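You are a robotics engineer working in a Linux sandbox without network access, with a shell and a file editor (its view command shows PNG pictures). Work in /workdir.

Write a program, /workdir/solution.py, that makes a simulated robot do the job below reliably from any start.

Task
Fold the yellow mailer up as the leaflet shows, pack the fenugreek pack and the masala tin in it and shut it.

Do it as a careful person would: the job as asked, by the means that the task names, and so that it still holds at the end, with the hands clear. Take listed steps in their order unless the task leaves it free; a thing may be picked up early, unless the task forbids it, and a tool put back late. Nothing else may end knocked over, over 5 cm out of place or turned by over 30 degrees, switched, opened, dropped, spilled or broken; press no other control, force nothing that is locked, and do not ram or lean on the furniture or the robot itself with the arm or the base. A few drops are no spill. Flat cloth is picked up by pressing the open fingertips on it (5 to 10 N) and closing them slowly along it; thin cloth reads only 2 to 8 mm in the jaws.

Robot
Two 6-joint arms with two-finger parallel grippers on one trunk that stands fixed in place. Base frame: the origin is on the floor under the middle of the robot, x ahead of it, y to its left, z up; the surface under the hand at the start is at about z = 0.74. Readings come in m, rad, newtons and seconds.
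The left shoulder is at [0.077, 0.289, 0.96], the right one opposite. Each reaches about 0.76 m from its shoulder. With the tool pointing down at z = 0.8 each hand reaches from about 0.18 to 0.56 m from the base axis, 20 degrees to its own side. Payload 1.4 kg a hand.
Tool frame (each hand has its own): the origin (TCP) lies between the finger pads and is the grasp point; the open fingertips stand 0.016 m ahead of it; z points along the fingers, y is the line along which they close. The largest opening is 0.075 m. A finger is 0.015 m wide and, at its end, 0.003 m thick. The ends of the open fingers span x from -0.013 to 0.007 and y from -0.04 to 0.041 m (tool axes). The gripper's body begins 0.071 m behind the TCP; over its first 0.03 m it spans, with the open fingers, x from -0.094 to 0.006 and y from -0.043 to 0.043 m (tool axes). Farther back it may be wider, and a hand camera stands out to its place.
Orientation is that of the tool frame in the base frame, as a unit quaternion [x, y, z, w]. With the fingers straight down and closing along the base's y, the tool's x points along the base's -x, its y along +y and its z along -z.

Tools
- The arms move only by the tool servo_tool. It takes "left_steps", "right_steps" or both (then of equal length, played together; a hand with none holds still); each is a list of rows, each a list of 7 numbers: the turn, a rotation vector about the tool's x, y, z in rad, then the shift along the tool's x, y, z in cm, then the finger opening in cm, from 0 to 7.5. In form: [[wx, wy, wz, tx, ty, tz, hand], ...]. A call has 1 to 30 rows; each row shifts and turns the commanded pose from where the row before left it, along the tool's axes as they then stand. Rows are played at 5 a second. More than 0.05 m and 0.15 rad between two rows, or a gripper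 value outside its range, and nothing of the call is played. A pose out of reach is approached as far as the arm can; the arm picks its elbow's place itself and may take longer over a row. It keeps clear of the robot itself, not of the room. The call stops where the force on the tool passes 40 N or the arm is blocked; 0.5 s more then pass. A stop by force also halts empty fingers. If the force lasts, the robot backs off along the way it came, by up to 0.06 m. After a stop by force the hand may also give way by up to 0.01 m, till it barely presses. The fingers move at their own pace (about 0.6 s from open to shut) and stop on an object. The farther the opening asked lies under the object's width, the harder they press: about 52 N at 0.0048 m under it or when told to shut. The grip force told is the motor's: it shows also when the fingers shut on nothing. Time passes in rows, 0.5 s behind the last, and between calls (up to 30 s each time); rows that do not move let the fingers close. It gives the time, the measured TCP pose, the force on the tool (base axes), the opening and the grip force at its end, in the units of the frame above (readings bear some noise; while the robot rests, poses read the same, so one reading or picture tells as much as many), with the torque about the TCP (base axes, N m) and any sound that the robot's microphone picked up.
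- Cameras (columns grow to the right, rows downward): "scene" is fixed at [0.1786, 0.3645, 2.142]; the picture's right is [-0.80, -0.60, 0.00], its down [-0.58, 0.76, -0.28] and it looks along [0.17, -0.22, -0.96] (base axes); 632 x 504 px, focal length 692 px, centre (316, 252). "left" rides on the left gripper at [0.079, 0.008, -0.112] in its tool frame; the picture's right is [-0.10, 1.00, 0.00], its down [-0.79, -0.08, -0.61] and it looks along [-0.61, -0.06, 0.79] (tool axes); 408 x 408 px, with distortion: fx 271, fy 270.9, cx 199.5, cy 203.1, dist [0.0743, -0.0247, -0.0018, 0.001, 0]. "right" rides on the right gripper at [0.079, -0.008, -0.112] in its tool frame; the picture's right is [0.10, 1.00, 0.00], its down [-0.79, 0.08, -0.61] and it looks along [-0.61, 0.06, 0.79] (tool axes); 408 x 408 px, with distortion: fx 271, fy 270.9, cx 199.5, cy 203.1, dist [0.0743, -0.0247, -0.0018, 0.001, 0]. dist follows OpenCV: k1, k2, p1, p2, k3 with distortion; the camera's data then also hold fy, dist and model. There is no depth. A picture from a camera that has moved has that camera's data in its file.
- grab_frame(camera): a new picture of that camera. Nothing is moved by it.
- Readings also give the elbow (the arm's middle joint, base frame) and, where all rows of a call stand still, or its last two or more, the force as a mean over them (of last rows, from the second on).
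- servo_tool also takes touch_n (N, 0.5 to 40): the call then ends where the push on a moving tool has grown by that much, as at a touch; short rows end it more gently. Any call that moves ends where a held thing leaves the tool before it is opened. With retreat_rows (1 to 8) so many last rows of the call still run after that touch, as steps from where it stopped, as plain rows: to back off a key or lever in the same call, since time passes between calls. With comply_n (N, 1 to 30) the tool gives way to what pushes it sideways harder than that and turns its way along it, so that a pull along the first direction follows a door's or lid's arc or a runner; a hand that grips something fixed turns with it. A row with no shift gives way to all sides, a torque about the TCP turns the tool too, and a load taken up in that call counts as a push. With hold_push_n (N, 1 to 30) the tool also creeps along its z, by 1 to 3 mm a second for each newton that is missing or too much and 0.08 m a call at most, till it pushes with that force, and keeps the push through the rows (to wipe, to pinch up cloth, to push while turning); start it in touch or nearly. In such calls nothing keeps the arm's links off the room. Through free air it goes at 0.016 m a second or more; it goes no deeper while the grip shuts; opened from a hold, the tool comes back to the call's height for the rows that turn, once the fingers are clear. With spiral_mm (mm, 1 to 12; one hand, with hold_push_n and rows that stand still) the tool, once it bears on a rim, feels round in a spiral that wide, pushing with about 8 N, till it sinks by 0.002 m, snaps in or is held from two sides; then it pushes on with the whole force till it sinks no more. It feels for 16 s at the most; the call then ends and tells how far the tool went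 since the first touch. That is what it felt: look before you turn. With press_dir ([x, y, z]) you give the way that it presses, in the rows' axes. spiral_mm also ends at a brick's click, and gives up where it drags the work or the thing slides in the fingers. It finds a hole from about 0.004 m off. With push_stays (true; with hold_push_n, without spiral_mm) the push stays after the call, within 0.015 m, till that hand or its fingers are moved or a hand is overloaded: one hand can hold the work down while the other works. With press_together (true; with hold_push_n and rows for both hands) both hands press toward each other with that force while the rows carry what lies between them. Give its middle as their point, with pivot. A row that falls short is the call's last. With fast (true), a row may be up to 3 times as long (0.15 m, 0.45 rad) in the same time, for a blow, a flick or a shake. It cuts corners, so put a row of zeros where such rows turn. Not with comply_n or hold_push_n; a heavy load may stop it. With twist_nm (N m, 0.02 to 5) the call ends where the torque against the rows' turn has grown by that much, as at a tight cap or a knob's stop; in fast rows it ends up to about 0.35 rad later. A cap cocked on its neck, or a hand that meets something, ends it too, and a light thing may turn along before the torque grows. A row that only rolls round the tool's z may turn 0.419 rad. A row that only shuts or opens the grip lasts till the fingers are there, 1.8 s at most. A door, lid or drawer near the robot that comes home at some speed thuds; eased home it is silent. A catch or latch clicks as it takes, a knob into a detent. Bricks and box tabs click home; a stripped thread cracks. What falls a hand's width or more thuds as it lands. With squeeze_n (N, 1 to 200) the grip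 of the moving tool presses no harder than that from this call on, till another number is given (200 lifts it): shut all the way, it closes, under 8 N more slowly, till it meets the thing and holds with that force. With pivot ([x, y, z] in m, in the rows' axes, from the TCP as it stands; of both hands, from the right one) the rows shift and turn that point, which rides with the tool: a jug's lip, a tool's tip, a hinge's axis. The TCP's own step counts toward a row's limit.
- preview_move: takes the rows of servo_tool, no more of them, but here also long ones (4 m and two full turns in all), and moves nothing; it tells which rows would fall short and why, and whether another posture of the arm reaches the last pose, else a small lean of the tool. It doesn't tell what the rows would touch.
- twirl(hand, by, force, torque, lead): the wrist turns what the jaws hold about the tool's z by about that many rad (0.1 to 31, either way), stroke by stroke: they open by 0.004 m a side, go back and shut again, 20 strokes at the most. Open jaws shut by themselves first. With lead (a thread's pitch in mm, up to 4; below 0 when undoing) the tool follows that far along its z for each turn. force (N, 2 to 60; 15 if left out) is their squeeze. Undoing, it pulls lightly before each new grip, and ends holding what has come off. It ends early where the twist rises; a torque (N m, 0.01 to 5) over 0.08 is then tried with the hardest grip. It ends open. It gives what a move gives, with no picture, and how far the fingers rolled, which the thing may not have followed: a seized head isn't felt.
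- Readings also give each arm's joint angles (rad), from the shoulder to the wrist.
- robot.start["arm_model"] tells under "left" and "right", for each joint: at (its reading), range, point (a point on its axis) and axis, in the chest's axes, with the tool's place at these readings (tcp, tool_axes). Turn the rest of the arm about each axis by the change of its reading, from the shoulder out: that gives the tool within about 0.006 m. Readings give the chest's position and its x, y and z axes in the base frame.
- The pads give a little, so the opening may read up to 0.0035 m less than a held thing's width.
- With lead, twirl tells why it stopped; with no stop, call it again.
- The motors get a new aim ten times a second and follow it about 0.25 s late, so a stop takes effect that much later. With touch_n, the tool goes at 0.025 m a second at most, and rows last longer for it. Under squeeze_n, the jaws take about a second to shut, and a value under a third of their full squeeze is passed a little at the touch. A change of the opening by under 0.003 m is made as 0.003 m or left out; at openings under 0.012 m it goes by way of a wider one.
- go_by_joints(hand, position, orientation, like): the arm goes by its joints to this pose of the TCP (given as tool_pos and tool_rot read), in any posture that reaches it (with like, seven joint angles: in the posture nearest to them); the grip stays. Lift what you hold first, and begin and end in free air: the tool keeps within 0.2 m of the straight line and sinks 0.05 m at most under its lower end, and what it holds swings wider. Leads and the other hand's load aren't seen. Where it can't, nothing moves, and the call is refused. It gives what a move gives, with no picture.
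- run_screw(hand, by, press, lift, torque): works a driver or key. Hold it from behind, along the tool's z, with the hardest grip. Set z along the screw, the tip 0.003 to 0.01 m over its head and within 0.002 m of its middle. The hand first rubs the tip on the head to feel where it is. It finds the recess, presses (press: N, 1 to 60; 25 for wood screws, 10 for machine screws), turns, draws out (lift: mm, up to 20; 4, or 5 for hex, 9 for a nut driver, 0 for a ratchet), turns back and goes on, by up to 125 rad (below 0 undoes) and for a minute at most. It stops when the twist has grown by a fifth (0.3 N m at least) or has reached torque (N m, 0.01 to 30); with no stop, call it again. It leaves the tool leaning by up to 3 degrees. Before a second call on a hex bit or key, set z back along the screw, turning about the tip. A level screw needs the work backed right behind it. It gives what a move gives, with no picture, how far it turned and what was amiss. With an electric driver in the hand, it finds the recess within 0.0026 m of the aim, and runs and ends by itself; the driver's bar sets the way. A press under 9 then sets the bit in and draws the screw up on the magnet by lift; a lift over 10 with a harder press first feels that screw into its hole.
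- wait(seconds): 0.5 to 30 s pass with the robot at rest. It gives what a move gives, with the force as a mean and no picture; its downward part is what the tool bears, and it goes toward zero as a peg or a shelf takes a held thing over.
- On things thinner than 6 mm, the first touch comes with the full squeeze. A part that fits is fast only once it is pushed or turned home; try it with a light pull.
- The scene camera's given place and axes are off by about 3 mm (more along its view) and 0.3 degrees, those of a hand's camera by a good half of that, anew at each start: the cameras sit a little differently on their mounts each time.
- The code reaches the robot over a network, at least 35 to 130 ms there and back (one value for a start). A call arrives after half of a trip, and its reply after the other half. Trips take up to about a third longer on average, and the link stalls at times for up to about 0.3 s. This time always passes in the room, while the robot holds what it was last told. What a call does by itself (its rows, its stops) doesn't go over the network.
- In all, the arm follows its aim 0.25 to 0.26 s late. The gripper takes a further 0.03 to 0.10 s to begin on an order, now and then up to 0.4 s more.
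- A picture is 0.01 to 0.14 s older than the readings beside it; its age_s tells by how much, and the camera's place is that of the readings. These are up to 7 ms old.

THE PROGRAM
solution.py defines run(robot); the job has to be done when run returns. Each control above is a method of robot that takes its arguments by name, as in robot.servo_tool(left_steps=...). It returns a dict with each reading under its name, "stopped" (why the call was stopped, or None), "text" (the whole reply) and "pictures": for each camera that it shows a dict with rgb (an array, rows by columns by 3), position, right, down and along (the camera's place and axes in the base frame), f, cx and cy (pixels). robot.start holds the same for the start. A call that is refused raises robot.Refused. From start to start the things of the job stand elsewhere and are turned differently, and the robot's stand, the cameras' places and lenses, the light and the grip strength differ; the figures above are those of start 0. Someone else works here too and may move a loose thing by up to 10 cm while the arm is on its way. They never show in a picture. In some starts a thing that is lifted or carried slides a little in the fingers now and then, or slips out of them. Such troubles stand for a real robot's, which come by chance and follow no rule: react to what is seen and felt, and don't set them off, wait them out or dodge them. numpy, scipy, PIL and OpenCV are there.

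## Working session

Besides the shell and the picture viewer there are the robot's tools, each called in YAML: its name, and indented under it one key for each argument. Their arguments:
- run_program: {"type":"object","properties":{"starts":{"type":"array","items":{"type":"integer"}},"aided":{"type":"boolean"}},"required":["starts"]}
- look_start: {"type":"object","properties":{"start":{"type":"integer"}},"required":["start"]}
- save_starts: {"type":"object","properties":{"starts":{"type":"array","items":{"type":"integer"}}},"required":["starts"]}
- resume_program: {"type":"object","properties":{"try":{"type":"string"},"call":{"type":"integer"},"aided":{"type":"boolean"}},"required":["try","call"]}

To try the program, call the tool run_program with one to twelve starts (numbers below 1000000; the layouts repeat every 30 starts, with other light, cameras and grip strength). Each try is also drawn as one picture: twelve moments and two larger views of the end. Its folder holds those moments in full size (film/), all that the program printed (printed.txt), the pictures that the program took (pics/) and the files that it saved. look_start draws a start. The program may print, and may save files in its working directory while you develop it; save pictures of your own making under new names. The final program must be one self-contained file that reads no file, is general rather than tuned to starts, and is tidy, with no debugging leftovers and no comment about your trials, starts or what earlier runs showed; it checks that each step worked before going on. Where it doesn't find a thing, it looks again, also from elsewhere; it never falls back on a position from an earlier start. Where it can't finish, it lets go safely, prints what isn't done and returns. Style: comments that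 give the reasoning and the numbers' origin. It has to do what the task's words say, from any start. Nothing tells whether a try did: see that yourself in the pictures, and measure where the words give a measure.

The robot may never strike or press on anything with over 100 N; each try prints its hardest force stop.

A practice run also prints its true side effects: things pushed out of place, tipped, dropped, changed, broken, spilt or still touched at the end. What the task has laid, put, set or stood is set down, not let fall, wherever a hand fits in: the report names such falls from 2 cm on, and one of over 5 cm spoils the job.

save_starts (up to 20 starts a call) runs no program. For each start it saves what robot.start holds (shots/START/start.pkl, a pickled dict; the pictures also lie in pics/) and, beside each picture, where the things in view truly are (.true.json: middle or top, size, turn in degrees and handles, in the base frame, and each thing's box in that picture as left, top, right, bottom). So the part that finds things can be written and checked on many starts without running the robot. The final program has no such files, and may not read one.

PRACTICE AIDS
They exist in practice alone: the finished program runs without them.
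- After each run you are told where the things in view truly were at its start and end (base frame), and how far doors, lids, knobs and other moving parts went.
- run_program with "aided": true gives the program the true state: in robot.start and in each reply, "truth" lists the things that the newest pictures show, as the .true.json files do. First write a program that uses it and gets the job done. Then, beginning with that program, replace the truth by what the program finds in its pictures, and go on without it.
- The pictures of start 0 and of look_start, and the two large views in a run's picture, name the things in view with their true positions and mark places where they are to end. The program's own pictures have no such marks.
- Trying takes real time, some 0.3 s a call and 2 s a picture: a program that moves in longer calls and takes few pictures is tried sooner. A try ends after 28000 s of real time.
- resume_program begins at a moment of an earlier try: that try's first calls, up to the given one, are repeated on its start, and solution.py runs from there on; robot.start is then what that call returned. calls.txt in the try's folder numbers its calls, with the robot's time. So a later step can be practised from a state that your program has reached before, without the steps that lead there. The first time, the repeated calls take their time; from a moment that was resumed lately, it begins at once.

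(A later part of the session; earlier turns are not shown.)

run_program:
  starts: [42,43,44,45,46,47,48,49,50,51,52,53]
  aided: true

```text
start 42: the program ran to its end; ended at 1296 s after 623 calls; force stops 1, the hardest at 40 N; side effects: none; picture: runs/096_start42/film.png
truly, at the start (base frame, m): yellow mailer middle [0.466, 0.091, 0.741], turned -75.0 degrees; fenugreek pack middle [0.631, -0.26, 0.758], turned -79.0 degrees; yellow mailer inside top [0.469, 0.092, 0.743], turned -75.0 degrees; masala tin middle [0.539, -0.278, 0.758], turned -79.0 degrees; yellow mailer left inner wall middle [0.413, 0.288, 0.741], turned to 0.0 degrees (shut 90.0, open 0.0); yellow mailer left wall top middle [0.422, 0.255, 0.741], turned to 0.0 degrees (shut 90.0, open 0.0); yellow mailer left front ear middle [0.344, 0.19, 0.741], turned to -0.0 degrees (shut 90.0, open 0.0); yellow mailer left outer wall middle [0.431, 0.221, 0.741], turned to 0.0 degrees (shut 90.0, open 0.0); yellow mailer left back ear middle [0.521, 0.237, 0.741], turned to 0.0 degrees (shut 90.0, open 0.0); yellow t-shirt middle [0.683, -0.541, 0.772], its own corners (two of the hem, then the upper outer ends) [[0.604, -0.545, 0.741], [0.676, -0.537, 0.741], [0.732, -0.639, 0.741], [0.628, -0.464, 0.741]], the middle of its top edge [0.767, -0.564, 0.745], 21% lying open
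truly, at the end (base frame, m): yellow mailer middle [0.422, 0.105, 0.741], turned -135.0 degrees; yellow mailer front wall middle [0.378, 0.148, 0.773], turned to 89.2 degrees (shut 90.0, open 0.0); yellow mailer tuck flap middle [0.381, 0.146, 0.772], turned to 88.5 degrees (shut 90.0, open 0.0); yellow mailer left wall top middle [0.493, 0.176, 0.804], turned to 93.2 degrees (shut 90.0, open 0.0); yellow mailer right wall top middle [0.352, 0.034, 0.804], turned to 93.5 degrees (shut 90.0, open 0.0); yellow mailer left lid wing middle [0.488, 0.17, 0.779], turned to 89.0 degrees (shut 90.0, open 0.0); yellow mailer left inner wall middle [0.49, 0.173, 0.773], turned to 86.2 degrees (shut 90.0, open 0.0); yellow mailer left outer wall middle [0.495, 0.178, 0.773], turned to 89.6 degrees (shut 90.0, open 0.0); yellow mailer lid middle [0.423, 0.105, 0.802], turned to 91.1 degrees (shut 90.0, open 0.0); yellow mailer back wall middle [0.466, 0.062, 0.773], turned to 91.1 degrees (shut 90.0, open 0.0); yellow mailer right lid wing middle [0.358, 0.04, 0.779], turned to 91.4 degrees (shut 90.0, open 0.0); yellow mailer right outer wall middle [0.35, 0.031, 0.773], turned to 89.6 degrees (shut 90.0, open 0.0); yellow mailer right inner wall middle [0.355, 0.036, 0.773], turned to 85.8 degrees (shut 90.0, open 0.0); bamboo board middle [0.585, -0.27, 0.744], turned -79.0 degrees
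truly, parts that move: yellow mailer left inner wall turns from 90 (shut) to 0 (open) degrees: 0 at the start, 0 to 108 on the way, 86.2 at the end; yellow mailer left wall top turns from 90 (shut) to 0 (open) degrees: 0 at the start, -0.2 to 98.4 on the way, 93.2 at the end; yellow mailer left front ear turns from 90 (shut) to 0 (open) degrees: -0 at the start, -7.2 to 150.8 on the way, 89.5 at the end; yellow mailer left outer wall turns from 90 (shut) to 0 (open) degrees: 0 at the start, 0 to 90.4 on the way, 89.6 at the end; yellow mailer left back ear turns from 90 (shut) to 0 (open) degrees: 0 at the start, -27.8 to 140.1 on the way, 89.5 at the end; yellow mailer right front ear turns from 90 (shut) to 0 (open) degrees: -0 at the start, -7.2 to 138.1 on the way, 89.5 at the end; yellow mailer front wall turns from 90 (shut) to 0 (open) degrees: 0 at the start, 0 to 139.7 on the way, 89.2 at the end; yellow mailer right outer wall turns from 90 (shut) to 0 (open) degrees: 0 at the start, 0 to 90.4 on the way, 89.6 at the end

start 43: the program ran to its end; ended at 76 s after 63 calls; force stops 0; side effects: none; picture: runs/096_start43/film.png
truly, at the start (base frame, m): yellow mailer middle [0.293, 0.254, 0.741], turned -91.0 degrees; fenugreek pack middle [0.415, -0.17, 0.758], turned 179.0 degrees; yellow mailer inside top [0.297, 0.254, 0.743], turned -91.0 degrees; masala tin middle [0.416, -0.076, 0.758], turned 179.0 degrees; yellow mailer back wall middle [0.386, 0.252, 0.741], turned to -0.0 degrees (shut 90.0, open 0.0); yellow mailer left back ear middle [0.387, 0.379, 0.741], turned to 0.0 degrees (shut 90.0, open 0.0); yellow mailer left outer wall middle [0.296, 0.389, 0.741], turned to 0.0 degrees (shut 90.0, open 0.0); yellow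 t-shirt middle [0.533, -0.39, 0.772], its own corners (two of the hem, then the upper outer ends) [[0.454, -0.395, 0.741], [0.526, -0.387, 0.741], [0.582, -0.489, 0.741], [0.478, -0.313, 0.741]], the middle of its top edge [0.617, -0.414, 0.745], 21% lying open; yellow mailer lid middle [0.477, 0.25, 0.741], turned to -0.0 degrees (shut 90.0, open 0.0); yellow mailer left wall top middle [0.296, 0.423, 0.741], turned to 0.0 degrees (shut 90.0, open 0.0); yellow mailer front wall middle [0.2, 0.255, 0.741], turned to 0.0 degrees (shut 90.0, open 0.0); yellow mailer left lid wing middle [0.481, 0.365, 0.741], turned to 0.0 degrees (shut 90.0, open 0.0); yellow mailer left front ear middle [0.204, 0.383, 0.741], turned to -0.0 degrees (shut 90.0, open 0.0); yellow mailer right back ear middle [0.382, 0.124, 0.741], turned to 0.0 degrees (shut 90.0, open 0.0); yellow mailer left inner wall middle [0.297, 0.458, 0.741], turned to 0.0 degrees (shut 90.0, open 0.0); yellow mailer right outer wall middle [0.29, 0.119, 0.741], turned to 0.0 degrees (shut 90.0, open 0.0)
truly, at the end (base frame, m): yellow mailer middle [0.294, 0.243, 0.755], turned -90.0 degrees; fenugreek pack middle [0.415, -0.17, 0.758], turned 179.0 degrees; yellow mailer inside top [0.298, 0.243, 0.755], turned -90.0 degrees; masala tin middle [0.416, -0.076, 0.758], turned 179.0 degrees; yellow mailer right inner wall middle [0.294, 0.039, 0.756], turned to -0.1 degrees (shut 90.0, open 0.0); yellow mailer left front ear middle [0.205, 0.371, 0.774], turned to 0.1 degrees (shut 90.0, open 0.0); yellow mailer right wall top middle [0.294, 0.073, 0.755], turned to 0.2 degrees (shut 90.0, open 0.0); bamboo board middle [0.415, -0.123, 0.744], turned 179.0 degrees; yellow mailer left outer wall middle [0.295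, 0.378, 0.755], turned to 0.6 degrees (shut 90.0, open 0.0); yellow mailer right outer wall middle [0.294, 0.108, 0.755], turned to 0.4 degrees (shut 90.0, open 0.0); yellow mailer right back ear middle [0.384, 0.116, 0.742], turned to -0.3 degrees (shut 90.0, open 0.0); yellow mailer left wall top middle [0.295, 0.413, 0.756], turned to 0.4 degrees (shut 90.0, open 0.0); yellow mailer left inner wall middle [0.295, 0.447, 0.756], turned to 0.3 degrees (shut 90.0, open 0.0); yellow mailer front wall middle [0.204, 0.244, 0.775], turned to 0.0 degrees (shut 90.0, open 0.0); yellow mailer right lid wing middle [0.478, 0.127, 0.742], turned to -0.1 degrees (shut 90.0, open 0.0); yellow mailer right front ear middle [0.204, 0.116, 0.774], turned to -0.1 degrees (shut 90.0, open 0.0)
truly, parts that move: yellow mailer back wall turns from 90 (shut) to 0 (open) degrees: -0 at the start, -0 to 42.3 on the way, 13.1 at the end; yellow mailer left back ear turns from 90 (shut) to 0 (open) degrees: 0 at the start, 0 to 0.7 on the way, 0.7 at the end; yellow mailer left outer wall turns from 90 (shut) to 0 (open) degrees: 0 at the start, 0 to 0.6 on the way, 0.6 at the end; yellow mailer lid turns from 90 (shut) to 0 (open) degrees: -0 at the start, -1.1 to -0 on the way, -1.1 at the end; yellow mailer left wall top turns from 90 (shut) to 0 (open) degrees: 0 at the start, 0 to 0.4 on the way, 0.4 at the end; yellow mailer front wall turns from 90 (shut) to 0 (open) degrees: 0 at the start, 0 to 0 on the way, 0 at the end; yellow mailer left lid wing turns from 90 (shut) to 0 (open) degrees: 0 at the start, 0 to 0 on the way, 0 at the end; yellow mailer left front ear turns from 90 (shut) to 0 (open) degrees: -0 at the start, -0 to 0.1 on the way, 0.1 at the end

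start 44: the program ran to its end; ended at 563 s after 265 calls; force stops 0; side effects: none; picture: runs/096_start44/film.png
truly, at the start (base frame, m): yellow mailer middle [0.415, 0.345, 0.741], turned -95.0 degrees; fenugreek pack middle [0.427, 0.004, 0.758], turned 14.0 degrees; yellow mailer inside top [0.419, 0.344, 0.743], turned -95.0 degrees; masala tin middle [0.45, -0.087, 0.758], turned 14.0 degrees; yellow mailer front wall middle [0.323, 0.353, 0.741], turned to 0.0 degrees (shut 90.0, open 0.0); yellow mailer right front ear middle [0.312, 0.226, 0.741], turned to -0.0 degrees (shut 90.0, open 0.0); yellow mailer left front ear middle [0.336, 0.48, 0.741], turned to -0.0 degrees (shut 90.0, open 0.0); yellow mailer right outer wall middle [0.403, 0.21, 0.741], turned to 0.0 degrees (shut 90.0, open 0.0); yellow mailer left outer wall middle [0.428, 0.479, 0.741], turned to 0.0 degrees (shut 90.0, open 0.0); yellow mailer back wall middle [0.508, 0.336, 0.741], turned to -0.0 degrees (shut 90.0, open 0.0); yellow mailer right wall top middle [0.4, 0.176, 0.741], turned to 0.0 degrees (shut 90.0, open 0.0); yellow mailer left wall top middle [0.431, 0.514, 0.741], turned to 0.0 degrees (shut 90.0, open 0.0); yellow mailer right back ear middle [0.495, 0.209, 0.741], turned to 0.0 degrees (shut 90.0, open 0.0); yellow mailer right inner wall middle [0.396, 0.142, 0.741], turned to 0.0 degrees (shut 90.0, open 0.0); yellow mailer left back ear middle [0.519, 0.463, 0.741], turned to 0.0 degrees (shut 90.0, open 0.0); yellow mailer left inner wall middle [0.434, 0.548, 0.741], turned to 0.0 degrees (shut 90.0, open 0.0)
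truly, at the end (base frame, m): yellow mailer middle [0.397, 0.312, 0.742], turned -105.0 degrees; fenugreek pack middle [0.427, 0.004, 0.758], turned 14.0 degrees; yellow mailer inside top [0.401, 0.311, 0.743], turned -105.0 degrees; masala tin middle [0.45, -0.087, 0.758], turned 14.0 degrees; bamboo board middle [0.439, -0.041, 0.744], turned 14.0 degrees; yellow mailer right lid wing middle [0.528, 0.161, 0.809], turned to 37.1 degrees (shut 90.0, open 0.0); yellow mailer right back ear middle [0.448, 0.165, 0.755], turned to -0.2 degrees (shut 90.0, open 0.0); yellow mailer right inner wall middle [0.342, 0.115, 0.742], turned to 0.2 degrees (shut 90.0, open 0.0); yellow mailer right wall top middle [0.351, 0.148, 0.742], turned to 0.2 degrees (shut 90.0, open 0.0); yellow mailer front wall middle [0.333, 0.329, 0.772], turned to 80.9 degrees (shut 90.0, open 0.0); yellow mailer left front ear middle [0.366, 0.452, 0.771], turned to -1.1 degrees (shut 90.0, open 0.0); yellow mailer right outer wall middle [0.361, 0.182, 0.742], turned to 0.3 degrees (shut 90.0, open 0.0); yellow mailer right front ear middle [0.298, 0.207, 0.771], turned to -1.1 degrees (shut 90.0, open 0.0); yellow mailer left outer wall middle [0.433, 0.442, 0.742], turned to 0.0 degrees (shut 90.0, open 0.0); yellow mailer lid middle [0.562, 0.266, 0.796], turned to -0.2 degrees (shut 90.0, open 0.0); yellow mailer left wall top middle [0.442, 0.476, 0.742], turned to -0.1 degrees (shut 90.0, open 0.0)
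truly, parts that move: yellow mailer front wall turns from 90 (shut) to 0 (open) degrees: 0 at the start, 0 to 140 on the way, 80.9 at the end; yellow mailer right front ear turns from 90 (shut) to 0 (open) degrees: -0 at the start, -7.8 to 0.9 on the way, -1.1 at the end; yellow mailer left front ear turns from 90 (shut) to 0 (open) degrees: -0 at the start, -7.8 to 1.2 on the way, -1.1 at the end; yellow mailer right outer wall turns from 90 (shut) to 0 (open) degrees: 0 at the start, 0 to 2.1 on the way, 0.3 at the end; yellow mailer left outer wall turns from 90 (shut) to 0 (open) degrees: 0 at the start, -5.1 to 0.8 on the way, 0 at the end; yellow mailer back wall turns from 90 (shut) to 0 (open) degrees: -0 at the start, -0 to 62.6 on the way, 26.3 at the end; yellow mailer right wall top turns from 90 (shut) to 0 (open) degrees: 0 at the start, 0 to 1.2 on the way, 0.2 at the end; yellow mailer left wall top turns from 90 (shut) to 0 (open) degrees: 0 at the start, -0.3 to 1.5 on the way, -0.1 at the end

start 45: the program ran to its end; ended at 1366 s after 635 calls; force stops 0; side effects: none; picture: runs/096_start45/film.png
truly, at the start (base frame, m): yellow mailer middle [0.386, 0.133, 0.741], turned -69.0 degrees; fenugreek pack middle [0.546, -0.238, 0.758], turned 125.0 degrees; yellow mailer inside top [0.39, 0.134, 0.743], turned -69.0 degrees; masala tin middle [0.623, -0.185, 0.758], turned 125.0 degrees; yellow mailer front wall middle [0.3, 0.099, 0.741], turned to 0.0 degrees (shut 90.0, open 0.0); yellow mailer right front ear middle [0.347, -0.019, 0.741], turned to -0.0 degrees (shut 90.0, open 0.0); yellow mailer left front ear middle [0.255, 0.218, 0.741], turned to -0.0 degrees (shut 90.0, open 0.0); yellow mailer right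 outer wall middle [0.435, 0.007, 0.741], turned to 0.0 degrees (shut 90.0, open 0.0); yellow mailer left outer wall middle [0.337, 0.259, 0.741], turned to 0.0 degrees (shut 90.0, open 0.0); yellow mailer back wall middle [0.473, 0.167, 0.741], turned to -0.0 degrees (shut 90.0, open 0.0); yellow mailer right wall top middle [0.448, -0.025, 0.741], turned to 0.0 degrees (shut 90.0, open 0.0); yellow mailer left wall top middle [0.325, 0.291, 0.741], turned to 0.0 degrees (shut 90.0, open 0.0); yellow mailer right back ear middle [0.518, 0.047, 0.741], turned to 0.0 degrees (shut 90.0, open 0.0); yellow mailer right inner wall middle [0.461, -0.057, 0.741], turned to 0.0 degrees (shut 90.0, open 0.0); yellow mailer left back ear middle [0.426, 0.285, 0.741], turned to 0.0 degrees (shut 90.0, open 0.0); yellow mailer left inner wall middle [0.312, 0.323, 0.741], turned to 0.0 degrees (shut 90.0, open 0.0)
truly, at the end (base frame, m): yellow mailer middle [0.395, 0.274, 0.741], turned -138.0 degrees; yellow mailer front wall middle [0.353, 0.32, 0.773], turned to 89.3 degrees (shut 90.0, open 0.0); yellow mailer tuck flap middle [0.355, 0.317, 0.772], turned to 88.8 degrees (shut 90.0, open 0.0); yellow mailer lid middle [0.395, 0.273, 0.803], turned to 90.8 degrees (shut 90.0, open 0.0); yellow mailer right wall top middle [0.32, 0.207, 0.804], turned to 93.3 degrees (shut 90.0, open 0.0); yellow mailer right lid wing middle [0.327, 0.212, 0.779], turned to 90.8 degrees (shut 90.0, open 0.0); yellow mailer right inner wall middle [0.323, 0.209, 0.773], turned to 86.1 degrees (shut 90.0, open 0.0); yellow mailer back wall middle [0.435, 0.228, 0.773], turned to 91.1 degrees (shut 90.0, open 0.0); yellow mailer right outer wall middle [0.318, 0.204, 0.773], turned to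 89.6 degrees (shut 90.0, open 0.0); yellow mailer left wall top middle [0.469, 0.341, 0.805], turned to 86.8 degrees (shut 90.0, open 0.0); yellow mailer left inner wall middle [0.466, 0.338, 0.774], turned to 92.5 degrees (shut 90.0, open 0.0); yellow mailer left outer wall middle [0.472, 0.343, 0.773], turned to 89.6 degrees (shut 90.0, open 0.0); bamboo board middle [0.584, -0.212, 0.744], turned 125.0 degrees
truly, parts that move: yellow mailer front wall turns from 90 (shut) to 0 (open) degrees: 0 at the start, 0 to 140.2 on the way, 89.3 at the end; yellow mailer right front ear turns from 90 (shut) to 0 (open) degrees: -0 at the start, -8.1 to 146.3 on the way, 89.5 at the end; yellow mailer left front ear turns from 90 (shut) to 0 (open) degrees: -0 at the start, -8.1 to 142.6 on the way, 89.5 at the end; yellow mailer right outer wall turns from 90 (shut) to 0 (open) degrees: 0 at the start, -5 to 90.4 on the way, 89.6 at the end; yellow mailer left outer wall turns from 90 (shut) to 0 (open) degrees: 0 at the start, -0.1 to 90.4 on the way, 89.6 at the end; yellow mailer back wall turns from 90 (shut) to 0 (open) degrees: -0 at the start, -0 to 148.2 on the way, 91.1 at the end; yellow mailer right wall top turns from 90 (shut) to 0 (open) degrees: 0 at the start, -0.3 to 98.2 on the way, 93.3 at the end; yellow mailer left wall top turns from 90 (shut) to 0 (open) degrees: 0 at the start, -0.2 to 98 on the way, 86.8 at the end

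start 46: the program ran to its end; ended at 1335 s after 630 calls; force stops 0; side effects: none; picture: runs/096_start46/film.png
truly, at the start (base frame, m): yellow mailer middle [0.389, 0.272, 0.741], turned -89.0 degrees; fenugreek pack middle [0.464, -0.177, 0.758], turned 153.0 degrees; yellow mailer inside top [0.393, 0.272, 0.743], turned -89.0 degrees; masala tin middle [0.506, -0.093, 0.758], turned 153.0 degrees; yellow mailer front wall middle [0.296, 0.269, 0.741], turned to 0.0 degrees (shut 90.0, open 0.0); yellow mailer right front ear middle [0.3, 0.142, 0.741], turned to -0.0 degrees (shut 90.0, open 0.0); yellow mailer right outer wall middle [0.392, 0.137, 0.741], turned to 0.0 degrees (shut 90.0, open 0.0); yellow mailer right wall top middle [0.393, 0.102, 0.741], turned to 0.0 degrees (shut 90.0, open 0.0); yellow mailer back wall middle [0.482, 0.274, 0.741], turned to -0.0 degrees (shut 90.0, open 0.0); yellow mailer right inner wall middle [0.394, 0.068, 0.741], turned to 0.0 degrees (shut 90.0, open 0.0); yellow mailer left front ear middle [0.294, 0.397, 0.741], turned to -0.0 degrees (shut 90.0, open 0.0); yellow mailer right back ear middle [0.483, 0.147, 0.741], turned to 0.0 degrees (shut 90.0, open 0.0); yellow mailer left outer wall middle [0.385, 0.407, 0.741], turned to 0.0 degrees (shut 90.0, open 0.0); yellow mailer left wall top middle [0.384, 0.442, 0.741], turned to 0.0 degrees (shut 90.0, open 0.0); yellow mailer left back ear middle [0.477, 0.401, 0.741], turned to 0.0 degrees (shut 90.0, open 0.0); yellow mailer lid middle [0.573, 0.276, 0.741], turned to -0.0 degrees (shut 90.0, open 0.0)
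truly, at the end (base frame, m): yellow mailer front wall middle [0.37, 0.365, 0.773], turned to 89.2 degrees (shut 90.0, open 0.0); yellow mailer tuck flap middle [0.372, 0.363, 0.772], turned to 88.6 degrees (shut 90.0, open 0.0); yellow mailer lid middle [0.413, 0.32, 0.802], turned to 91.0 degrees (shut 90.0, open 0.0); yellow mailer left wall top middle [0.486, 0.389, 0.805], turned to 89.3 degrees (shut 90.0, open 0.0); bamboo board middle [0.485, -0.135, 0.744], turned 153.0 degrees; yellow mailer right wall top middle [0.341, 0.251, 0.804], turned to 94.0 degrees (shut 90.0, open 0.0); yellow mailer left inner wall middle [0.483, 0.387, 0.774], turned to 90.0 degrees (shut 90.0, open 0.0); yellow mailer left outer wall middle [0.488, 0.392, 0.773], turned to 89.6 degrees (shut 90.0, open 0.0); yellow mailer right lid wing middle [0.347, 0.256, 0.779], turned to 89.0 degrees (shut 90.0, open 0.0); yellow mailer right inner wall middle [0.344, 0.253, 0.773], turned to 85.4 degrees (shut 90.0, open 0.0); yellow mailer right outer wall middle [0.339, 0.248, 0.773], turned to 89.6 degrees (shut 90.0, open 0.0); yellow mailer back wall middle [0.455, 0.276, 0.773], turned to 91.2 degrees (shut 90.0, open 0.0); mailer leaflet middle [0.805, 0.156, 0.873], turned -85.0 degrees
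truly, parts that move: yellow mailer front wall turns from 90 (shut) to 0 (open) degrees: 0 at the start, 0 to 139.6 on the way, 89.2 at the end; yellow mailer right front ear turns from 90 (shut) to 0 (open) degrees: -0 at the start, -7 to 136.6 on the way, 89.5 at the end; yellow mailer right outer wall turns from 90 (shut) to 0 (open) degrees: 0 at the start, 0 to 90.4 on the way, 89.6 at the end; yellow mailer right wall top turns from 90 (shut) to 0 (open) degrees: 0 at the start, 0 to 98.2 on the way, 94 at the end; yellow mailer back wall turns from 90 (shut) to 0 (open) degrees: -0 at the start, -0 to 146 on the way, 91.2 at the end; yellow mailer right inner wall turns from 90 (shut) to 0 (open) degrees: 0 at the start, -0.1 to 111.4 on the way, 85.4 at the end; yellow mailer left front ear turns from 90 (shut) to 0 (open) degrees: -0 at the start, -7 to 146.7 on the way, 89.5 at the end; yellow mailer right back ear turns from 90 (shut) to 0 (open) degrees: 0 at the start, -22.5 to 139.6 on the way, 89.5 at the end

start 47: the program ran to its end; ended at 1179 s after 580 calls; force stops 0; side effects: none; picture: runs/096_start47/film.png
truly, at the start (base frame, m): yellow mailer middle [0.486, 0.209, 0.741], turned -23.0 degrees; fenugreek pack middle [0.411, -0.149, 0.758], turned 84.0 degrees; yellow mailer inside top [0.488, 0.213, 0.743], turned -23.0 degrees; masala tin middle [0.504, -0.159, 0.758], turned 84.0 degrees; yellow mailer left front ear middle [0.333, 0.175, 0.741], turned to -0.0 degrees (shut 90.0, open 0.0); yellow mailer left outer wall middle [0.362, 0.262, 0.741], turned to -0.0 degrees (shut 90.0, open 0.0); yellow mailer left wall top middle [0.33, 0.276, 0.741], turned to 0.0 degrees (shut 90.0, open 0.0); yellow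 mailer left inner wall middle [0.299, 0.289, 0.741], turned to 0.0 degrees (shut 90.0, open 0.0); yellow mailer front wall middle [0.45, 0.124, 0.741], turned to 0.0 degrees (shut 90.0, open 0.0); yellow mailer left back ear middle [0.405, 0.343, 0.741], turned to 0.0 degrees (shut 90.0, open 0.0); yellow mailer back wall middle [0.523, 0.295, 0.741], turned to -0.0 degrees (shut 90.0, open 0.0); yellow mailer left lid wing middle [0.453, 0.425, 0.741], turned to 0.0 degrees (shut 90.0, open 0.0); yellow mailer right front ear middle [0.567, 0.074, 0.741], turned to -0.0 degrees (shut 90.0, open 0.0); yellow mailer right outer wall middle [0.61, 0.156, 0.741], turned to 0.0 degrees (shut 90.0, open 0.0); yellow mailer lid middle [0.559, 0.379, 0.741], turned to 0.0 degrees (shut 90.0, open 0.0); yellow mailer right back ear middle [0.64, 0.243, 0.741], turned to 0.0 degrees (shut 90.0, open 0.0)
truly, at the end (base frame, m): yellow mailer front wall middle [0.36, 0.379, 0.773], turned to 89.2 degrees (shut 90.0, open 0.0); yellow mailer tuck flap middle [0.362, 0.377, 0.772], turned to 88.6 degrees (shut 90.0, open 0.0); yellow mailer lid middle [0.403, 0.334, 0.802], turned to 91.0 degrees (shut 90.0, open 0.0); yellow mailer right wall top middle [0.331, 0.265, 0.804], turned to 93.6 degrees (shut 90.0, open 0.0); yellow mailer right lid wing middle [0.337, 0.27, 0.779], turned to 89.0 degrees (shut 90.0, open 0.0); yellow mailer right inner wall middle [0.334, 0.267, 0.773], turned to 85.8 degrees (shut 90.0, open 0.0); yellow mailer right outer wall middle [0.329, 0.262, 0.773], turned to 89.6 degrees (shut 90.0, open 0.0); bamboo board middle [0.457, -0.154, 0.744], turned 84.0 degrees; yellow mailer left wall top middle [0.475, 0.404, 0.805], turned to 89.2 degrees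 (shut 90.0, open 0.0); yellow mailer left lid wing middle [0.469, 0.398, 0.779], turned to 89.1 degrees (shut 90.0, open 0.0); yellow mailer left inner wall middle [0.472, 0.401, 0.774], turned to 90.2 degrees (shut 90.0, open 0.0); yellow mailer left outer wall middle [0.477, 0.406, 0.773], turned to 89.6 degrees (shut 90.0, open 0.0); yellow mailer back wall middle [0.445, 0.291, 0.773], turned to 91.2 degrees (shut 90.0, open 0.0)
truly, parts that move: yellow mailer left front ear turns from 90 (shut) to 0 (open) degrees: -0 at the start, -5.7 to 143.1 on the way, 89.5 at the end; yellow mailer left outer wall turns from 90 (shut) to 0 (open) degrees: -0 at the start, -0.6 to 90.4 on the way, 89.6 at the end; yellow mailer left wall top turns from 90 (shut) to 0 (open) degrees: 0 at the start, 0 to 94.7 on the way, 89.2 at the end; yellow mailer left inner wall turns from 90 (shut) to 0 (open) degrees: 0 at the start, -0.1 to 108.6 on the way, 90.2 at the end; yellow mailer front wall turns from 90 (shut) to 0 (open) degrees: 0 at the start, 0 to 138.6 on the way, 89.2 at the end; yellow mailer left back ear turns from 90 (shut) to 0 (open) degrees: 0 at the start, -22.1 to 145.2 on the way, 89.5 at the end; yellow mailer back wall turns from 90 (shut) to 0 (open) degrees: -0 at the start, -0 to 146.1 on the way, 91.2 at the end; yellow mailer left lid wing turns from 90 (shut) to 0 (open) degrees: 0 at the start, -6.4 to 154.6 on the way, 89.1 at the end

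start 48: the program ran to its end; ended at 891 s after 466 calls; force stops 0; side effects: none; picture: runs/096_start48/film.png
truly, at the start (base frame, m): yellow mailer middle [0.435, 0.179, 0.741], turned -81.0 degrees; fenugreek pack middle [0.36, -0.187, 0.758], turned 117.0 degrees; yellow mailer inside top [0.439, 0.18, 0.743], turned -81.0 degrees; masala tin middle [0.444, -0.144, 0.758], turned 117.0 degrees; yellow mailer front wall middle [0.344, 0.164, 0.741], turned to 0.0 degrees (shut 90.0, open 0.0); yellow mailer left front ear middle [0.324, 0.29, 0.741], turned to -0.0 degrees (shut 90.0, open 0.0); yellow mailer left outer wall middle [0.413, 0.312, 0.741], turned to 0.0 degrees (shut 90.0, open 0.0); yellow mailer left wall top middle [0.407, 0.347, 0.741], turned to 0.0 degrees (shut 90.0, open 0.0); yellow mailer right front ear middle [0.365, 0.038, 0.741], turned to -0.0 degrees (shut 90.0, open 0.0); yellow mailer left inner wall middle [0.402, 0.381, 0.741], turned to 0.0 degrees (shut 90.0, open 0.0); yellow mailer back wall middle [0.527, 0.194, 0.741], turned to -0.0 degrees (shut 90.0, open 0.0); yellow mailer left back ear middle [0.505, 0.32, 0.741], turned to 0.0 degrees (shut 90.0, open 0.0); yellow mailer right outer wall middle [0.457, 0.046, 0.741], turned to 0.0 degrees (shut 90.0, open 0.0); yellow mailer right wall top middle [0.463, 0.011, 0.741], turned to 0.0 degrees (shut 90.0, open 0.0); yellow mailer right back ear middle [0.546, 0.068, 0.741], turned to 0.0 degrees (shut 90.0, open 0.0); yellow mailer right inner wall middle [0.468, -0.022, 0.741], turned to 0.0 degrees (shut 90.0, open 0.0)
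truly, at the end (base frame, m): yellow mailer middle [0.422, 0.162, 0.742], turned -91.0 degrees; fenugreek pack middle [0.36, -0.187, 0.758], turned 117.0 degrees; yellow mailer inside top [0.426, 0.162, 0.743], turned -91.0 degrees; masala tin middle [0.444, -0.144, 0.758], turned 117.0 degrees; yellow mailer left lid wing middle [0.49, 0.275, 0.865], turned to -1.4 degrees (shut 90.0, open 0.0); yellow mailer left wall top middle [0.425, 0.262, 0.804], turned to 94.9 degrees (shut 90.0, open 0.0); yellow mailer left front ear middle [0.39, 0.263, 0.772], turned to 89.5 degrees (shut 90.0, open 0.0); yellow mailer left outer wall middle [0.425, 0.265, 0.773], turned to 89.6 degrees (shut 90.0, open 0.0); yellow mailer left inner wall middle [0.425, 0.259, 0.773], turned to 85.5 degrees (shut 90.0, open 0.0); yellow mailer tuck flap middle [0.488, 0.16, 0.952], turned to 0.1 degrees (shut 90.0, open 0.0); yellow mailer right wall top middle [0.42, 0.061, 0.805], turned to 89.9 degrees (shut 90.0, open 0.0); yellow mailer right front ear middle [0.385, 0.062, 0.772], turned to 89.5 degrees (shut 90.0, open 0.0); yellow mailer lid middle [0.486, 0.16, 0.864], turned to -0.9 degrees (shut 90.0, open 0.0); yellow mailer front wall middle [0.36, 0.163, 0.773], turned to 88.9 degrees (shut 90.0, open 0.0); yellow mailer right lid wing middle [0.483, 0.045, 0.865], turned to 1.2 degrees (shut 90.0, open 0.0); yellow mailer right outer wall middle [0.42, 0.058, 0.773], turned to 89.6 degrees (shut 90.0, open 0.0)
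truly, parts that move: yellow mailer front wall turns from 90 (shut) to 0 (open) degrees: 0 at the start, 0 to 139.9 on the way, 88.9 at the end; yellow mailer left front ear turns from 90 (shut) to 0 (open) degrees: -0 at the start, -7.5 to 143.1 on the way, 89.5 at the end; yellow mailer left outer wall turns from 90 (shut) to 0 (open) degrees: 0 at the start, 0 to 90.4 on the way, 89.6 at the end; yellow mailer left wall top turns from 90 (shut) to 0 (open) degrees: 0 at the start, -0.1 to 98.3 on the way, 94.9 at the end; yellow mailer right front ear turns from 90 (shut) to 0 (open) degrees: -0 at the start, -7.5 to 138.5 on the way, 89.5 at the end; yellow mailer left inner wall turns from 90 (shut) to 0 (open) degrees: 0 at the start, 0 to 105.7 on the way, 85.5 at the end; yellow mailer back wall turns from 90 (shut) to 0 (open) degrees: -0 at the start, -0 to 147.3 on the way, 89.3 at the end; yellow mailer left back ear turns from 90 (shut) to 0 (open) degrees: 0 at the start, -25.5 to 146.5 on the way, 89.5 at the end

start 49: the program ran to its end; ended at 1367 s after 635 calls; force stops 0; side effects: none; picture: runs/096_start49/film.png
truly, at the start (base frame, m): yellow mailer middle [0.354, 0.083, 0.741], turned -92.0 degrees; fenugreek pack middle [0.507, -0.314, 0.758], turned -88.0 degrees; yellow mailer inside top [0.358, 0.083, 0.743], turned -92.0 degrees; masala tin middle [0.413, -0.318, 0.758], turned -88.0 degrees; yellow mailer front wall middle [0.261, 0.086, 0.741], turned to 0.0 degrees (shut 90.0, open 0.0); yellow mailer back wall middle [0.447, 0.08, 0.741], turned to -0.0 degrees (shut 90.0, open 0.0); yellow mailer left front ear middle [0.266, 0.213, 0.741], turned to -0.0 degrees (shut 90.0, open 0.0); yellow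 mailer right front ear middle [0.258, -0.042, 0.741], turned to -0.0 degrees (shut 90.0, open 0.0); yellow mailer left outer wall middle [0.358, 0.218, 0.741], turned to 0.0 degrees (shut 90.0, open 0.0); yellow mailer right outer wall middle [0.35, -0.052, 0.741], turned to 0.0 degrees (shut 90.0, open 0.0); yellow mailer left wall top middle [0.359, 0.253, 0.741], turned to 0.0 degrees (shut 90.0, open 0.0); yellow mailer right wall top middle [0.349, -0.087, 0.741], turned to 0.0 degrees (shut 90.0, open 0.0); yellow mailer left back ear middle [0.45, 0.208, 0.741], turned to 0.0 degrees (shut 90.0, open 0.0); yellow mailer right back ear middle [0.442, -0.047, 0.741], turned to 0.0 degrees (shut 90.0, open 0.0); yellow mailer right inner wall middle [0.348, -0.121, 0.741], turned to 0.0 degrees (shut 90.0, open 0.0); yellow mailer left inner wall middle [0.36, 0.287, 0.741], turned to 0.0 degrees (shut 90.0, open 0.0)
truly, at the end (base frame, m): yellow mailer middle [0.42, 0.085, 0.741], turned -126.0 degrees; yellow mailer left front ear middle [0.451, 0.186, 0.772], turned to 89.5 degrees (shut 90.0, open 0.0); yellow mailer left wall top middle [0.479, 0.166, 0.804], turned to 93.7 degrees (shut 90.0, open 0.0); yellow mailer right wall top middle [0.361, 0.004, 0.804], turned to 93.7 degrees (shut 90.0, open 0.0); yellow mailer front wall middle [0.37, 0.121, 0.773], turned to 89.2 degrees (shut 90.0, open 0.0); yellow mailer tuck flap middle [0.372, 0.12, 0.772], turned to 88.6 degrees (shut 90.0, open 0.0); yellow mailer left lid wing middle [0.474, 0.159, 0.779], turned to 89.4 degrees (shut 90.0, open 0.0); yellow mailer left outer wall middle [0.481, 0.169, 0.773], turned to 89.6 degrees (shut 90.0, open 0.0); yellow mailer left inner wall middle [0.477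, 0.163, 0.773], turned to 85.6 degrees (shut 90.0, open 0.0); yellow mailer right outer wall middle [0.359, 0.001, 0.773], turned to 89.6 degrees (shut 90.0, open 0.0); yellow mailer right inner wall middle [0.363, 0.007, 0.773], turned to 85.6 degrees (shut 90.0, open 0.0); yellow mailer right lid wing middle [0.367, 0.012, 0.779], turned to 95.7 degrees (shut 90.0, open 0.0); yellow mailer lid middle [0.42, 0.085, 0.802], turned to 91.0 degrees (shut 90.0, open 0.0); bamboo board middle [0.46, -0.316, 0.744], turned -88.0 degrees; yellow mailer back wall middle [0.469, 0.049, 0.773], turned to 91.2 degrees (shut 90.0, open 0.0); mailer leaflet middle [0.797, 0.021, 0.873], turned -91.0 degrees
truly, parts that move: yellow mailer front wall turns from 90 (shut) to 0 (open) degrees: 0 at the start, 0 to 139.5 on the way, 89.2 at the end; yellow mailer back wall turns from 90 (shut) to 0 (open) degrees: -0 at the start, -0 to 147.6 on the way, 91.2 at the end; yellow mailer left front ear turns from 90 (shut) to 0 (open) degrees: -0 at the start, -6.7 to 142.3 on the way, 89.5 at the end; yellow mailer right front ear turns from 90 (shut) to 0 (open) degrees: -0 at the start, -6.7 to 141.2 on the way, 89.6 at the end; yellow mailer left outer wall turns from 90 (shut) to 0 (open) degrees: 0 at the start, 0 to 90.4 on the way, 89.6 at the end; yellow mailer right outer wall turns from 90 (shut) to 0 (open) degrees: 0 at the start, -1.2 to 90.4 on the way, 89.6 at the end; yellow mailer left wall top turns from 90 (shut) to 0 (open) degrees: 0 at the start, -0.4 to 98.7 on the way, 93.7 at the end; yellow mailer right wall top turns from 90 (shut) to 0 (open) degrees: 0 at the start, 0 to 97.4 on the way, 93.7 at the end

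start 50: the program ran to its end; ended at 1352 s after 639 calls; force stops 0; side effects: none; picture: runs/096_start50/film.png
truly, at the start (base frame, m): yellow mailer middle [0.377, 0.149, 0.741], turned -121.0 degrees; fenugreek pack middle [0.472, -0.278, 0.758], turned 9.0 degrees; yellow mailer inside top [0.381, 0.147, 0.743], turned -121.0 degrees; masala tin middle [0.486, -0.371, 0.758], turned 9.0 degrees; yellow mailer left front ear middle [0.365, 0.305, 0.741], turned to -0.0 degrees (shut 90.0, open 0.0); yellow mailer left inner wall middle [0.484, 0.323, 0.741], turned to 0.0 degrees (shut 90.0, open 0.0); yellow mailer left wall top middle [0.466, 0.294, 0.741], turned to 0.0 degrees (shut 90.0, open 0.0); yellow t-shirt middle [0.583, -0.541, 0.772], its own corners (two of the hem, then the upper outer ends) [[0.504, -0.545, 0.741], [0.576, -0.537, 0.741], [0.632, -0.639, 0.741], [0.528, -0.464, 0.741]], the middle of its top edge [0.667, -0.564, 0.745], 21% lying open; yellow mailer left outer wall middle [0.448, 0.264, 0.741], turned to 0.0 degrees (shut 90.0, open 0.0); bamboo board middle [0.479, -0.325, 0.744], turned 9.0 degrees; blue napkin middle [0.592, 0.668, 0.765], its own corners [[0.55, 0.676, 0.741], [0.588, 0.778, 0.741], [0.542, 0.687, 0.789], [0.657, 0.544, 0.743]], 21% lying open; yellow mailer front wall middle [0.298, 0.197, 0.741], turned to 0.0 degrees (shut 90.0, open 0.0); yellow mailer left back ear middle [0.522, 0.21, 0.741], turned to 0.0 degrees (shut 90.0, open 0.0)
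truly, at the end (base frame, m): yellow mailer middle [0.407, 0.12, 0.741], turned -135.0 degrees; yellow mailer front wall middle [0.363, 0.164, 0.773], turned to 89.2 degrees (shut 90.0, open 0.0); yellow mailer tuck flap middle [0.365, 0.161, 0.772], turned to 88.6 degrees (shut 90.0, open 0.0); yellow mailer left wall top middle [0.478, 0.191, 0.805], turned to 87.3 degrees (shut 90.0, open 0.0); yellow mailer left lid wing middle [0.472, 0.185, 0.779], turned to 89.3 degrees (shut 90.0, open 0.0); yellow mailer left inner wall middle [0.475, 0.188, 0.774], turned to 92.0 degrees (shut 90.0, open 0.0); yellow mailer left outer wall middle [0.48, 0.194, 0.773], turned to 89.6 degrees (shut 90.0, open 0.0); yellow mailer lid middle [0.407, 0.12, 0.802], turned to 91.0 degrees (shut 90.0, open 0.0); yellow mailer right wall top middle [0.336, 0.049, 0.805], turned to 89.1 degrees (shut 90.0, open 0.0); yellow mailer back wall middle [0.45, 0.077, 0.773], turned to 91.2 degrees (shut 90.0, open 0.0); yellow mailer right lid wing middle [0.342, 0.054, 0.779], turned to 89.6 degrees (shut 90.0, open 0.0); yellow mailer right outer wall middle [0.334, 0.046, 0.773], turned to 89.6 degrees (shut 90.0, open 0.0); yellow mailer right inner wall middle [0.339, 0.052, 0.774], turned to 90.2 degrees (shut 90.0, open 0.0); bamboo board middle [0.479, -0.325, 0.744], turned 9.0 degrees; mailer leaflet middle [0.8, 0.118, 0.873], turned -79.0 degrees
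truly, parts that move: yellow mailer left front ear turns from 90 (shut) to 0 (open) degrees: -0 at the start, -5.4 to 141.4 on the way, 89.5 at the end; yellow mailer left inner wall turns from 90 (shut) to 0 (open) degrees: 0 at the start, -0.6 to 108.7 on the way, 92 at the end; yellow mailer left wall top turns from 90 (shut) to 0 (open) degrees: 0 at the start, -0.1 to 94.5 on the way, 87.3 at the end; yellow mailer left outer wall turns from 90 (shut) to 0 (open) degrees: 0 at the start, -2.1 to 90.4 on the way, 89.6 at the end; yellow mailer front wall turns from 90 (shut) to 0 (open) degrees: 0 at the start, 0 to 138.4 on the way, 89.2 at the end; yellow mailer left back ear turns from 90 (shut) to 0 (open) degrees: 0 at the start, -26.2 to 152.2 on the way, 89.5 at the end; yellow mailer right inner wall turns from 90 (shut) to 0 (open) degrees: 0 at the start, 0 to 107.2 on the way, 90.2 at the end; yellow mailer right wall top turns from 90 (shut) to 0 (open) degrees: 0 at the start, 0 to 98.2 on the way, 89.1 at the end

start 51: the program ran to its end; ended at 1504 s after 742 calls; force stops 0; side effects: none; picture: runs/096_start51/film.png
truly, at the start (base frame, m): yellow mailer middle [0.5, 0.268, 0.741], turned -87.0 degrees; fenugreek pack middle [0.585, -0.163, 0.758], turned -146.0 degrees; yellow mailer inside top [0.504, 0.269, 0.743], turned -87.0 degrees; masala tin middle [0.532, -0.086, 0.758], turned -146.0 degrees; yellow mailer front wall middle [0.408, 0.264, 0.741], turned to 0.0 degrees (shut 90.0, open 0.0); yellow mailer right front ear middle [0.415, 0.137, 0.741], turned to -0.0 degrees (shut 90.0, open 0.0); yellow mailer left front ear middle [0.403, 0.391, 0.741], turned to -0.0 degrees (shut 90.0, open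 0.0); yellow mailer right outer wall middle [0.507, 0.134, 0.741], turned to 0.0 degrees (shut 90.0, open 0.0); yellow mailer left outer wall middle [0.494, 0.403, 0.741], turned to 0.0 degrees (shut 90.0, open 0.0); yellow mailer right wall top middle [0.508, 0.099, 0.741], turned to 0.0 degrees (shut 90.0, open 0.0); yellow mailer left wall top middle [0.492, 0.438, 0.741], turned to 0.0 degrees (shut 90.0, open 0.0); yellow mailer right inner wall middle [0.51, 0.064, 0.741], turned to 0.0 degrees (shut 90.0, open 0.0); yellow mailer back wall middle [0.593, 0.273, 0.741], turned to -0.0 degrees (shut 90.0, open 0.0); yellow mailer left inner wall middle [0.49, 0.472, 0.741], turned to 0.0 degrees (shut 90.0, open 0.0); yellow t-shirt middle [0.683, -0.391, 0.772], its own corners (two of the hem, then the upper outer ends) [[0.604, -0.395, 0.741], [0.676, -0.387, 0.741], [0.732, -0.489, 0.741], [0.628, -0.314, 0.741]], the middle of its top edge [0.767, -0.414, 0.745], 21% lying open; yellow mailer right back ear middle [0.598, 0.145, 0.741], turned to 0.0 degrees (shut 90.0, open 0.0)
truly, at the end (base frame, m): yellow mailer front wall middle [0.389, 0.335, 0.773], turned to 89.2 degrees (shut 90.0, open 0.0); yellow mailer tuck flap middle [0.391, 0.333, 0.772], turned to 88.6 degrees (shut 90.0, open 0.0); yellow mailer lid middle [0.432, 0.291, 0.802], turned to 91.0 degrees (shut 90.0, open 0.0); yellow mailer right wall top middle [0.36, 0.221, 0.804], turned to 93.9 degrees (shut 90.0, open 0.0); yellow mailer left wall top middle [0.504, 0.361, 0.804], turned to 93.2 degrees (shut 90.0, open 0.0); yellow mailer right outer wall middle [0.358, 0.219, 0.773], turned to 89.6 degrees (shut 90.0, open 0.0); yellow mailer right lid wing middle [0.367, 0.227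, 0.779], turned to 92.4 degrees (shut 90.0, open 0.0); yellow mailer right inner wall middle [0.363, 0.224, 0.773], turned to 85.5 degrees (shut 90.0, open 0.0); yellow mailer left inner wall middle [0.501, 0.358, 0.773], turned to 86.1 degrees (shut 90.0, open 0.0); bamboo board middle [0.558, -0.124, 0.744], turned -146.0 degrees; yellow mailer left outer wall middle [0.507, 0.363, 0.773], turned to 89.6 degrees (shut 90.0, open 0.0); yellow mailer back wall middle [0.475, 0.247, 0.773], turned to 91.2 degrees (shut 90.0, open 0.0)
truly, parts that move: yellow mailer front wall turns from 90 (shut) to 0 (open) degrees: 0 at the start, 0 to 139.4 on the way, 89.2 at the end; yellow mailer right front ear turns from 90 (shut) to 0 (open) degrees: -0 at the start, -6.7 to 144.7 on the way, 89.5 at the end; yellow mailer left front ear turns from 90 (shut) to 0 (open) degrees: -0 at the start, -6.7 to 144.7 on the way, 89.5 at the end; yellow mailer right outer wall turns from 90 (shut) to 0 (open) degrees: 0 at the start, -4.4 to 90.4 on the way, 89.6 at the end; yellow mailer left outer wall turns from 90 (shut) to 0 (open) degrees: 0 at the start, 0 to 90.4 on the way, 89.6 at the end; yellow mailer right wall top turns from 90 (shut) to 0 (open) degrees: 0 at the start, 0 to 98.1 on the way, 93.9 at the end; yellow mailer left wall top turns from 90 (shut) to 0 (open) degrees: 0 at the start, -0.1 to 96.3 on the way, 93.2 at the end; yellow mailer right inner wall turns from 90 (shut) to 0 (open) degrees: 0 at the start, 0 to 110.4 on the way, 85.5 at the end

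start 52: the program ran to its end; ended at 1406 s after 680 calls; force stops 1, the hardest at 40 N; side effects: none; picture: runs/096_start52/film.png
truly, at the start (base frame, m): yellow mailer middle [0.392, 0.2, 0.741], turned -102.0 degrees; fenugreek pack middle [0.396, -0.222, 0.758], turned 112.0 degrees; yellow mailer inside top [0.396, 0.199, 0.743], turned -102.0 degrees; masala tin middle [0.483, -0.186, 0.758], turned 112.0 degrees; yellow mailer front wall middle [0.302, 0.219, 0.741], turned to 0.0 degrees (shut 90.0, open 0.0); yellow mailer right front ear middle [0.275, 0.095, 0.741], turned to -0.0 degrees (shut 90.0, open 0.0); yellow mailer right outer wall middle [0.363, 0.068, 0.741], turned to 0.0 degrees (shut 90.0, open 0.0); yellow mailer right wall top middle [0.356, 0.034, 0.741], turned to 0.0 degrees (shut 90.0, open 0.0); yellow t-shirt middle [0.583, -0.49, 0.772], its own corners (two of the hem, then the upper outer ends) [[0.504, -0.495, 0.741], [0.576, -0.487, 0.741], [0.632, -0.589, 0.741], [0.528, -0.413, 0.741]], the middle of its top edge [0.667, -0.514, 0.745], 21% lying open; yellow mailer right inner wall middle [0.349, 0.0, 0.741], turned to 0.0 degrees (shut 90.0, open 0.0); yellow mailer left front ear middle [0.33, 0.344, 0.741], turned to -0.0 degrees (shut 90.0, open 0.0); yellow mailer back wall middle [0.483, 0.18, 0.741], turned to -0.0 degrees (shut 90.0, open 0.0); yellow mailer right back ear middle [0.455, 0.055, 0.741], turned to 0.0 degrees (shut 90.0, open 0.0); yellow mailer left outer wall middle [0.421, 0.331, 0.741], turned to 0.0 degrees (shut 90.0, open 0.0); yellow mailer left wall top middle [0.429, 0.365, 0.741], turned to 0.0 degrees (shut 90.0, open 0.0); yellow mailer left back ear middle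 [0.509, 0.304, 0.741], turned to 0.0 degrees (shut 90.0, open 0.0)
truly, at the end (base frame, m): yellow mailer middle [0.433, 0.069, 0.741], turned -137.0 degrees; yellow mailer left front ear middle [0.483, 0.163, 0.772], turned to 89.5 degrees (shut 90.0, open 0.0); yellow mailer left wall top middle [0.507, 0.138, 0.805], turned to 89.3 degrees (shut 90.0, open 0.0); yellow mailer left lid wing middle [0.499, 0.131, 0.779], turned to 95.4 degrees (shut 90.0, open 0.0); yellow mailer left outer wall middle [0.509, 0.14, 0.773], turned to 89.6 degrees (shut 90.0, open 0.0); yellow mailer left inner wall middle [0.504, 0.135, 0.774], turned to 90.1 degrees (shut 90.0, open 0.0); yellow mailer front wall middle [0.391, 0.115, 0.773], turned to 89.2 degrees (shut 90.0, open 0.0); yellow mailer tuck flap middle [0.393, 0.112, 0.772], turned to 88.6 degrees (shut 90.0, open 0.0); bamboo board middle [0.439, -0.204, 0.744], turned 112.0 degrees; yellow mailer lid middle [0.434, 0.069, 0.802], turned to 91.0 degrees (shut 90.0, open 0.0); yellow mailer right wall top middle [0.36, 0.001, 0.804], turned to 93.3 degrees (shut 90.0, open 0.0); yellow mailer right lid wing middle [0.366, 0.006, 0.779], turned to 89.0 degrees (shut 90.0, open 0.0); yellow mailer back wall middle [0.475, 0.025, 0.773], turned to 91.2 degrees (shut 90.0, open 0.0); yellow mailer right outer wall middle [0.358, -0.001, 0.773], turned to 89.6 degrees (shut 90.0, open 0.0); yellow mailer right inner wall middle [0.363, 0.004, 0.773], turned to 86.0 degrees (shut 90.0, open 0.0); yellow t-shirt middle [0.583, -0.49, 0.772], its own corners (two of the hem, then the upper outer ends) [[0.504, -0.495, 0.741], [0.576, -0.487, 0.741], [0.632, -0.589, 0.741], [0.528, -0.413, 0.741]], the middle of its top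 edge [0.667, -0.514, 0.745], 21% lying open
truly, parts that move: yellow mailer front wall turns from 90 (shut) to 0 (open) degrees: 0 at the start, 0 to 139.5 on the way, 89.2 at the end; yellow mailer right front ear turns from 90 (shut) to 0 (open) degrees: -0 at the start, -6.8 to 143.5 on the way, 89.5 at the end; yellow mailer right outer wall turns from 90 (shut) to 0 (open) degrees: 0 at the start, -4.9 to 90.4 on the way, 89.6 at the end; yellow mailer right wall top turns from 90 (shut) to 0 (open) degrees: 0 at the start, 0 to 98.1 on the way, 93.3 at the end; yellow mailer right inner wall turns from 90 (shut) to 0 (open) degrees: 0 at the start, 0 to 109.5 on the way, 86 at the end; yellow mailer left front ear turns from 90 (shut) to 0 (open) degrees: -0 at the start, -6.8 to 140.3 on the way, 89.5 at the end; yellow mailer back wall turns from 90 (shut) to 0 (open) degrees: -0 at the start, -0 to 147.1 on the way, 91.2 at the end; yellow mailer right back ear turns from 90 (shut) to 0 (open) degrees: 0 at the start, -27.9 to 145.2 on the way, 89.5 at the end

start 53: the program ran to its end; ended at 1276 s after 610 calls; force stops 0; side effects: none; picture: runs/096_start53/film.png
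truly, at the start (base frame, m): yellow mailer middle [0.41, 0.195, 0.741], turned -106.0 degrees; fenugreek pack middle [0.345, -0.25, 0.758], turned 116.0 degrees; yellow mailer inside top [0.414, 0.194, 0.743], turned -106.0 degrees; masala tin middle [0.43, -0.208, 0.758], turned 116.0 degrees; yellow mailer front wall middle [0.321, 0.22, 0.741], turned to 0.0 degrees (shut 90.0, open 0.0); yellow mailer right inner wall middle [0.355, -0.002, 0.741], turned to 0.0 degrees (shut 90.0, open 0.0); yellow mailer right wall top middle [0.364, 0.031, 0.741], turned to 0.0 degrees (shut 90.0, open 0.0); yellow mailer right front ear middle [0.287, 0.097, 0.741], turned to -0.0 degrees (shut 90.0, open 0.0); yellow mailer left front ear middle [0.357, 0.342, 0.741], turned to -0.0 degrees (shut 90.0, open 0.0); yellow mailer right outer wall middle [0.373, 0.065, 0.741], turned to 0.0 degrees (shut 90.0, open 0.0); bamboo board middle [0.387, -0.229, 0.744], turned 116.0 degrees; yellow mailer left outer wall middle [0.447, 0.325, 0.741], turned to 0.0 degrees (shut 90.0, open 0.0); yellow mailer back wall middle [0.5, 0.17, 0.741], turned to -0.0 degrees (shut 90.0, open 0.0); yellow mailer left wall top middle [0.456, 0.358, 0.741], turned to 0.0 degrees (shut 90.0, open 0.0); yellow mailer right back ear middle [0.464, 0.047, 0.741], turned to 0.0 degrees (shut 90.0, open 0.0); yellow mailer left back ear middle [0.533, 0.293, 0.741], turned to 0.0 degrees (shut 90.0, open 0.0)
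truly, at the end (base frame, m): yellow mailer right wall top middle [0.456, 0.077, 0.804], turned to 93.7 degrees (shut 90.0, open 0.0); yellow mailer left wall top middle [0.343, 0.242, 0.805], turned to 86.6 degrees (shut 90.0, open 0.0); yellow mailer right outer wall middle [0.458, 0.074, 0.773], turned to 89.6 degrees (shut 90.0, open 0.0); yellow mailer right lid wing middle [0.451, 0.084, 0.779], turned to 89.8 degrees (shut 90.0, open 0.0); yellow mailer right inner wall middle [0.453, 0.08, 0.773], turned to 85.6 degrees (shut 90.0, open 0.0); yellow mailer left lid wing middle [0.347, 0.236, 0.779], turned to 89.1 degrees (shut 90.0, open 0.0); yellow mailer left outer wall middle [0.341, 0.245, 0.773], turned to 89.6 degrees (shut 90.0, open 0.0); yellow mailer left inner wall middle [0.345, 0.239, 0.774], turned to 92.8 degrees (shut 90.0, open 0.0); bamboo board middle [0.387, -0.229, 0.744], turned 116.0 degrees; yellow mailer lid middle [0.399, 0.16, 0.802], turned to 91.0 degrees (shut 90.0, open 0.0); yellow mailer back wall middle [0.449, 0.194, 0.773], turned to 91.2 degrees (shut 90.0, open 0.0); yellow mailer front wall middle [0.348, 0.125, 0.773], turned to 89.2 degrees (shut 90.0, open 0.0); yellow mailer tuck flap middle [0.35, 0.126, 0.772], turned to 88.6 degrees (shut 90.0, open 0.0)
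truly, parts that move: yellow mailer front wall turns from 90 (shut) to 0 (open) degrees: 0 at the start, 0 to 139.4 on the way, 89.2 at the end; yellow mailer right inner wall turns from 90 (shut) to 0 (open) degrees: 0 at the start, 0 to 108.9 on the way, 85.6 at the end; yellow mailer right wall top turns from 90 (shut) to 0 (open) degrees: 0 at the start, 0 to 97.5 on the way, 93.7 at the end; yellow mailer right front ear turns from 90 (shut) to 0 (open) degrees: -0 at the start, -6.7 to 138.6 on the way, 89.5 at the end; yellow mailer left front ear turns from 90 (shut) to 0 (open) degrees: -0 at the start, -6.7 to 137.3 on the way, 89.5 at the end; yellow mailer right outer wall turns from 90 (shut) to 0 (open) degrees: 0 at the start, -5.2 to 90.4 on the way, 89.6 at the end; yellow mailer left outer wall turns from 90 (shut) to 0 (open) degrees: 0 at the start, -0.1 to 90.4 on the way, 89.6 at the end; yellow mailer back wall turns from 90 (shut) to 0 (open) degrees: -0 at the start, -0 to 145.6 on the way, 91.2 at the end
```

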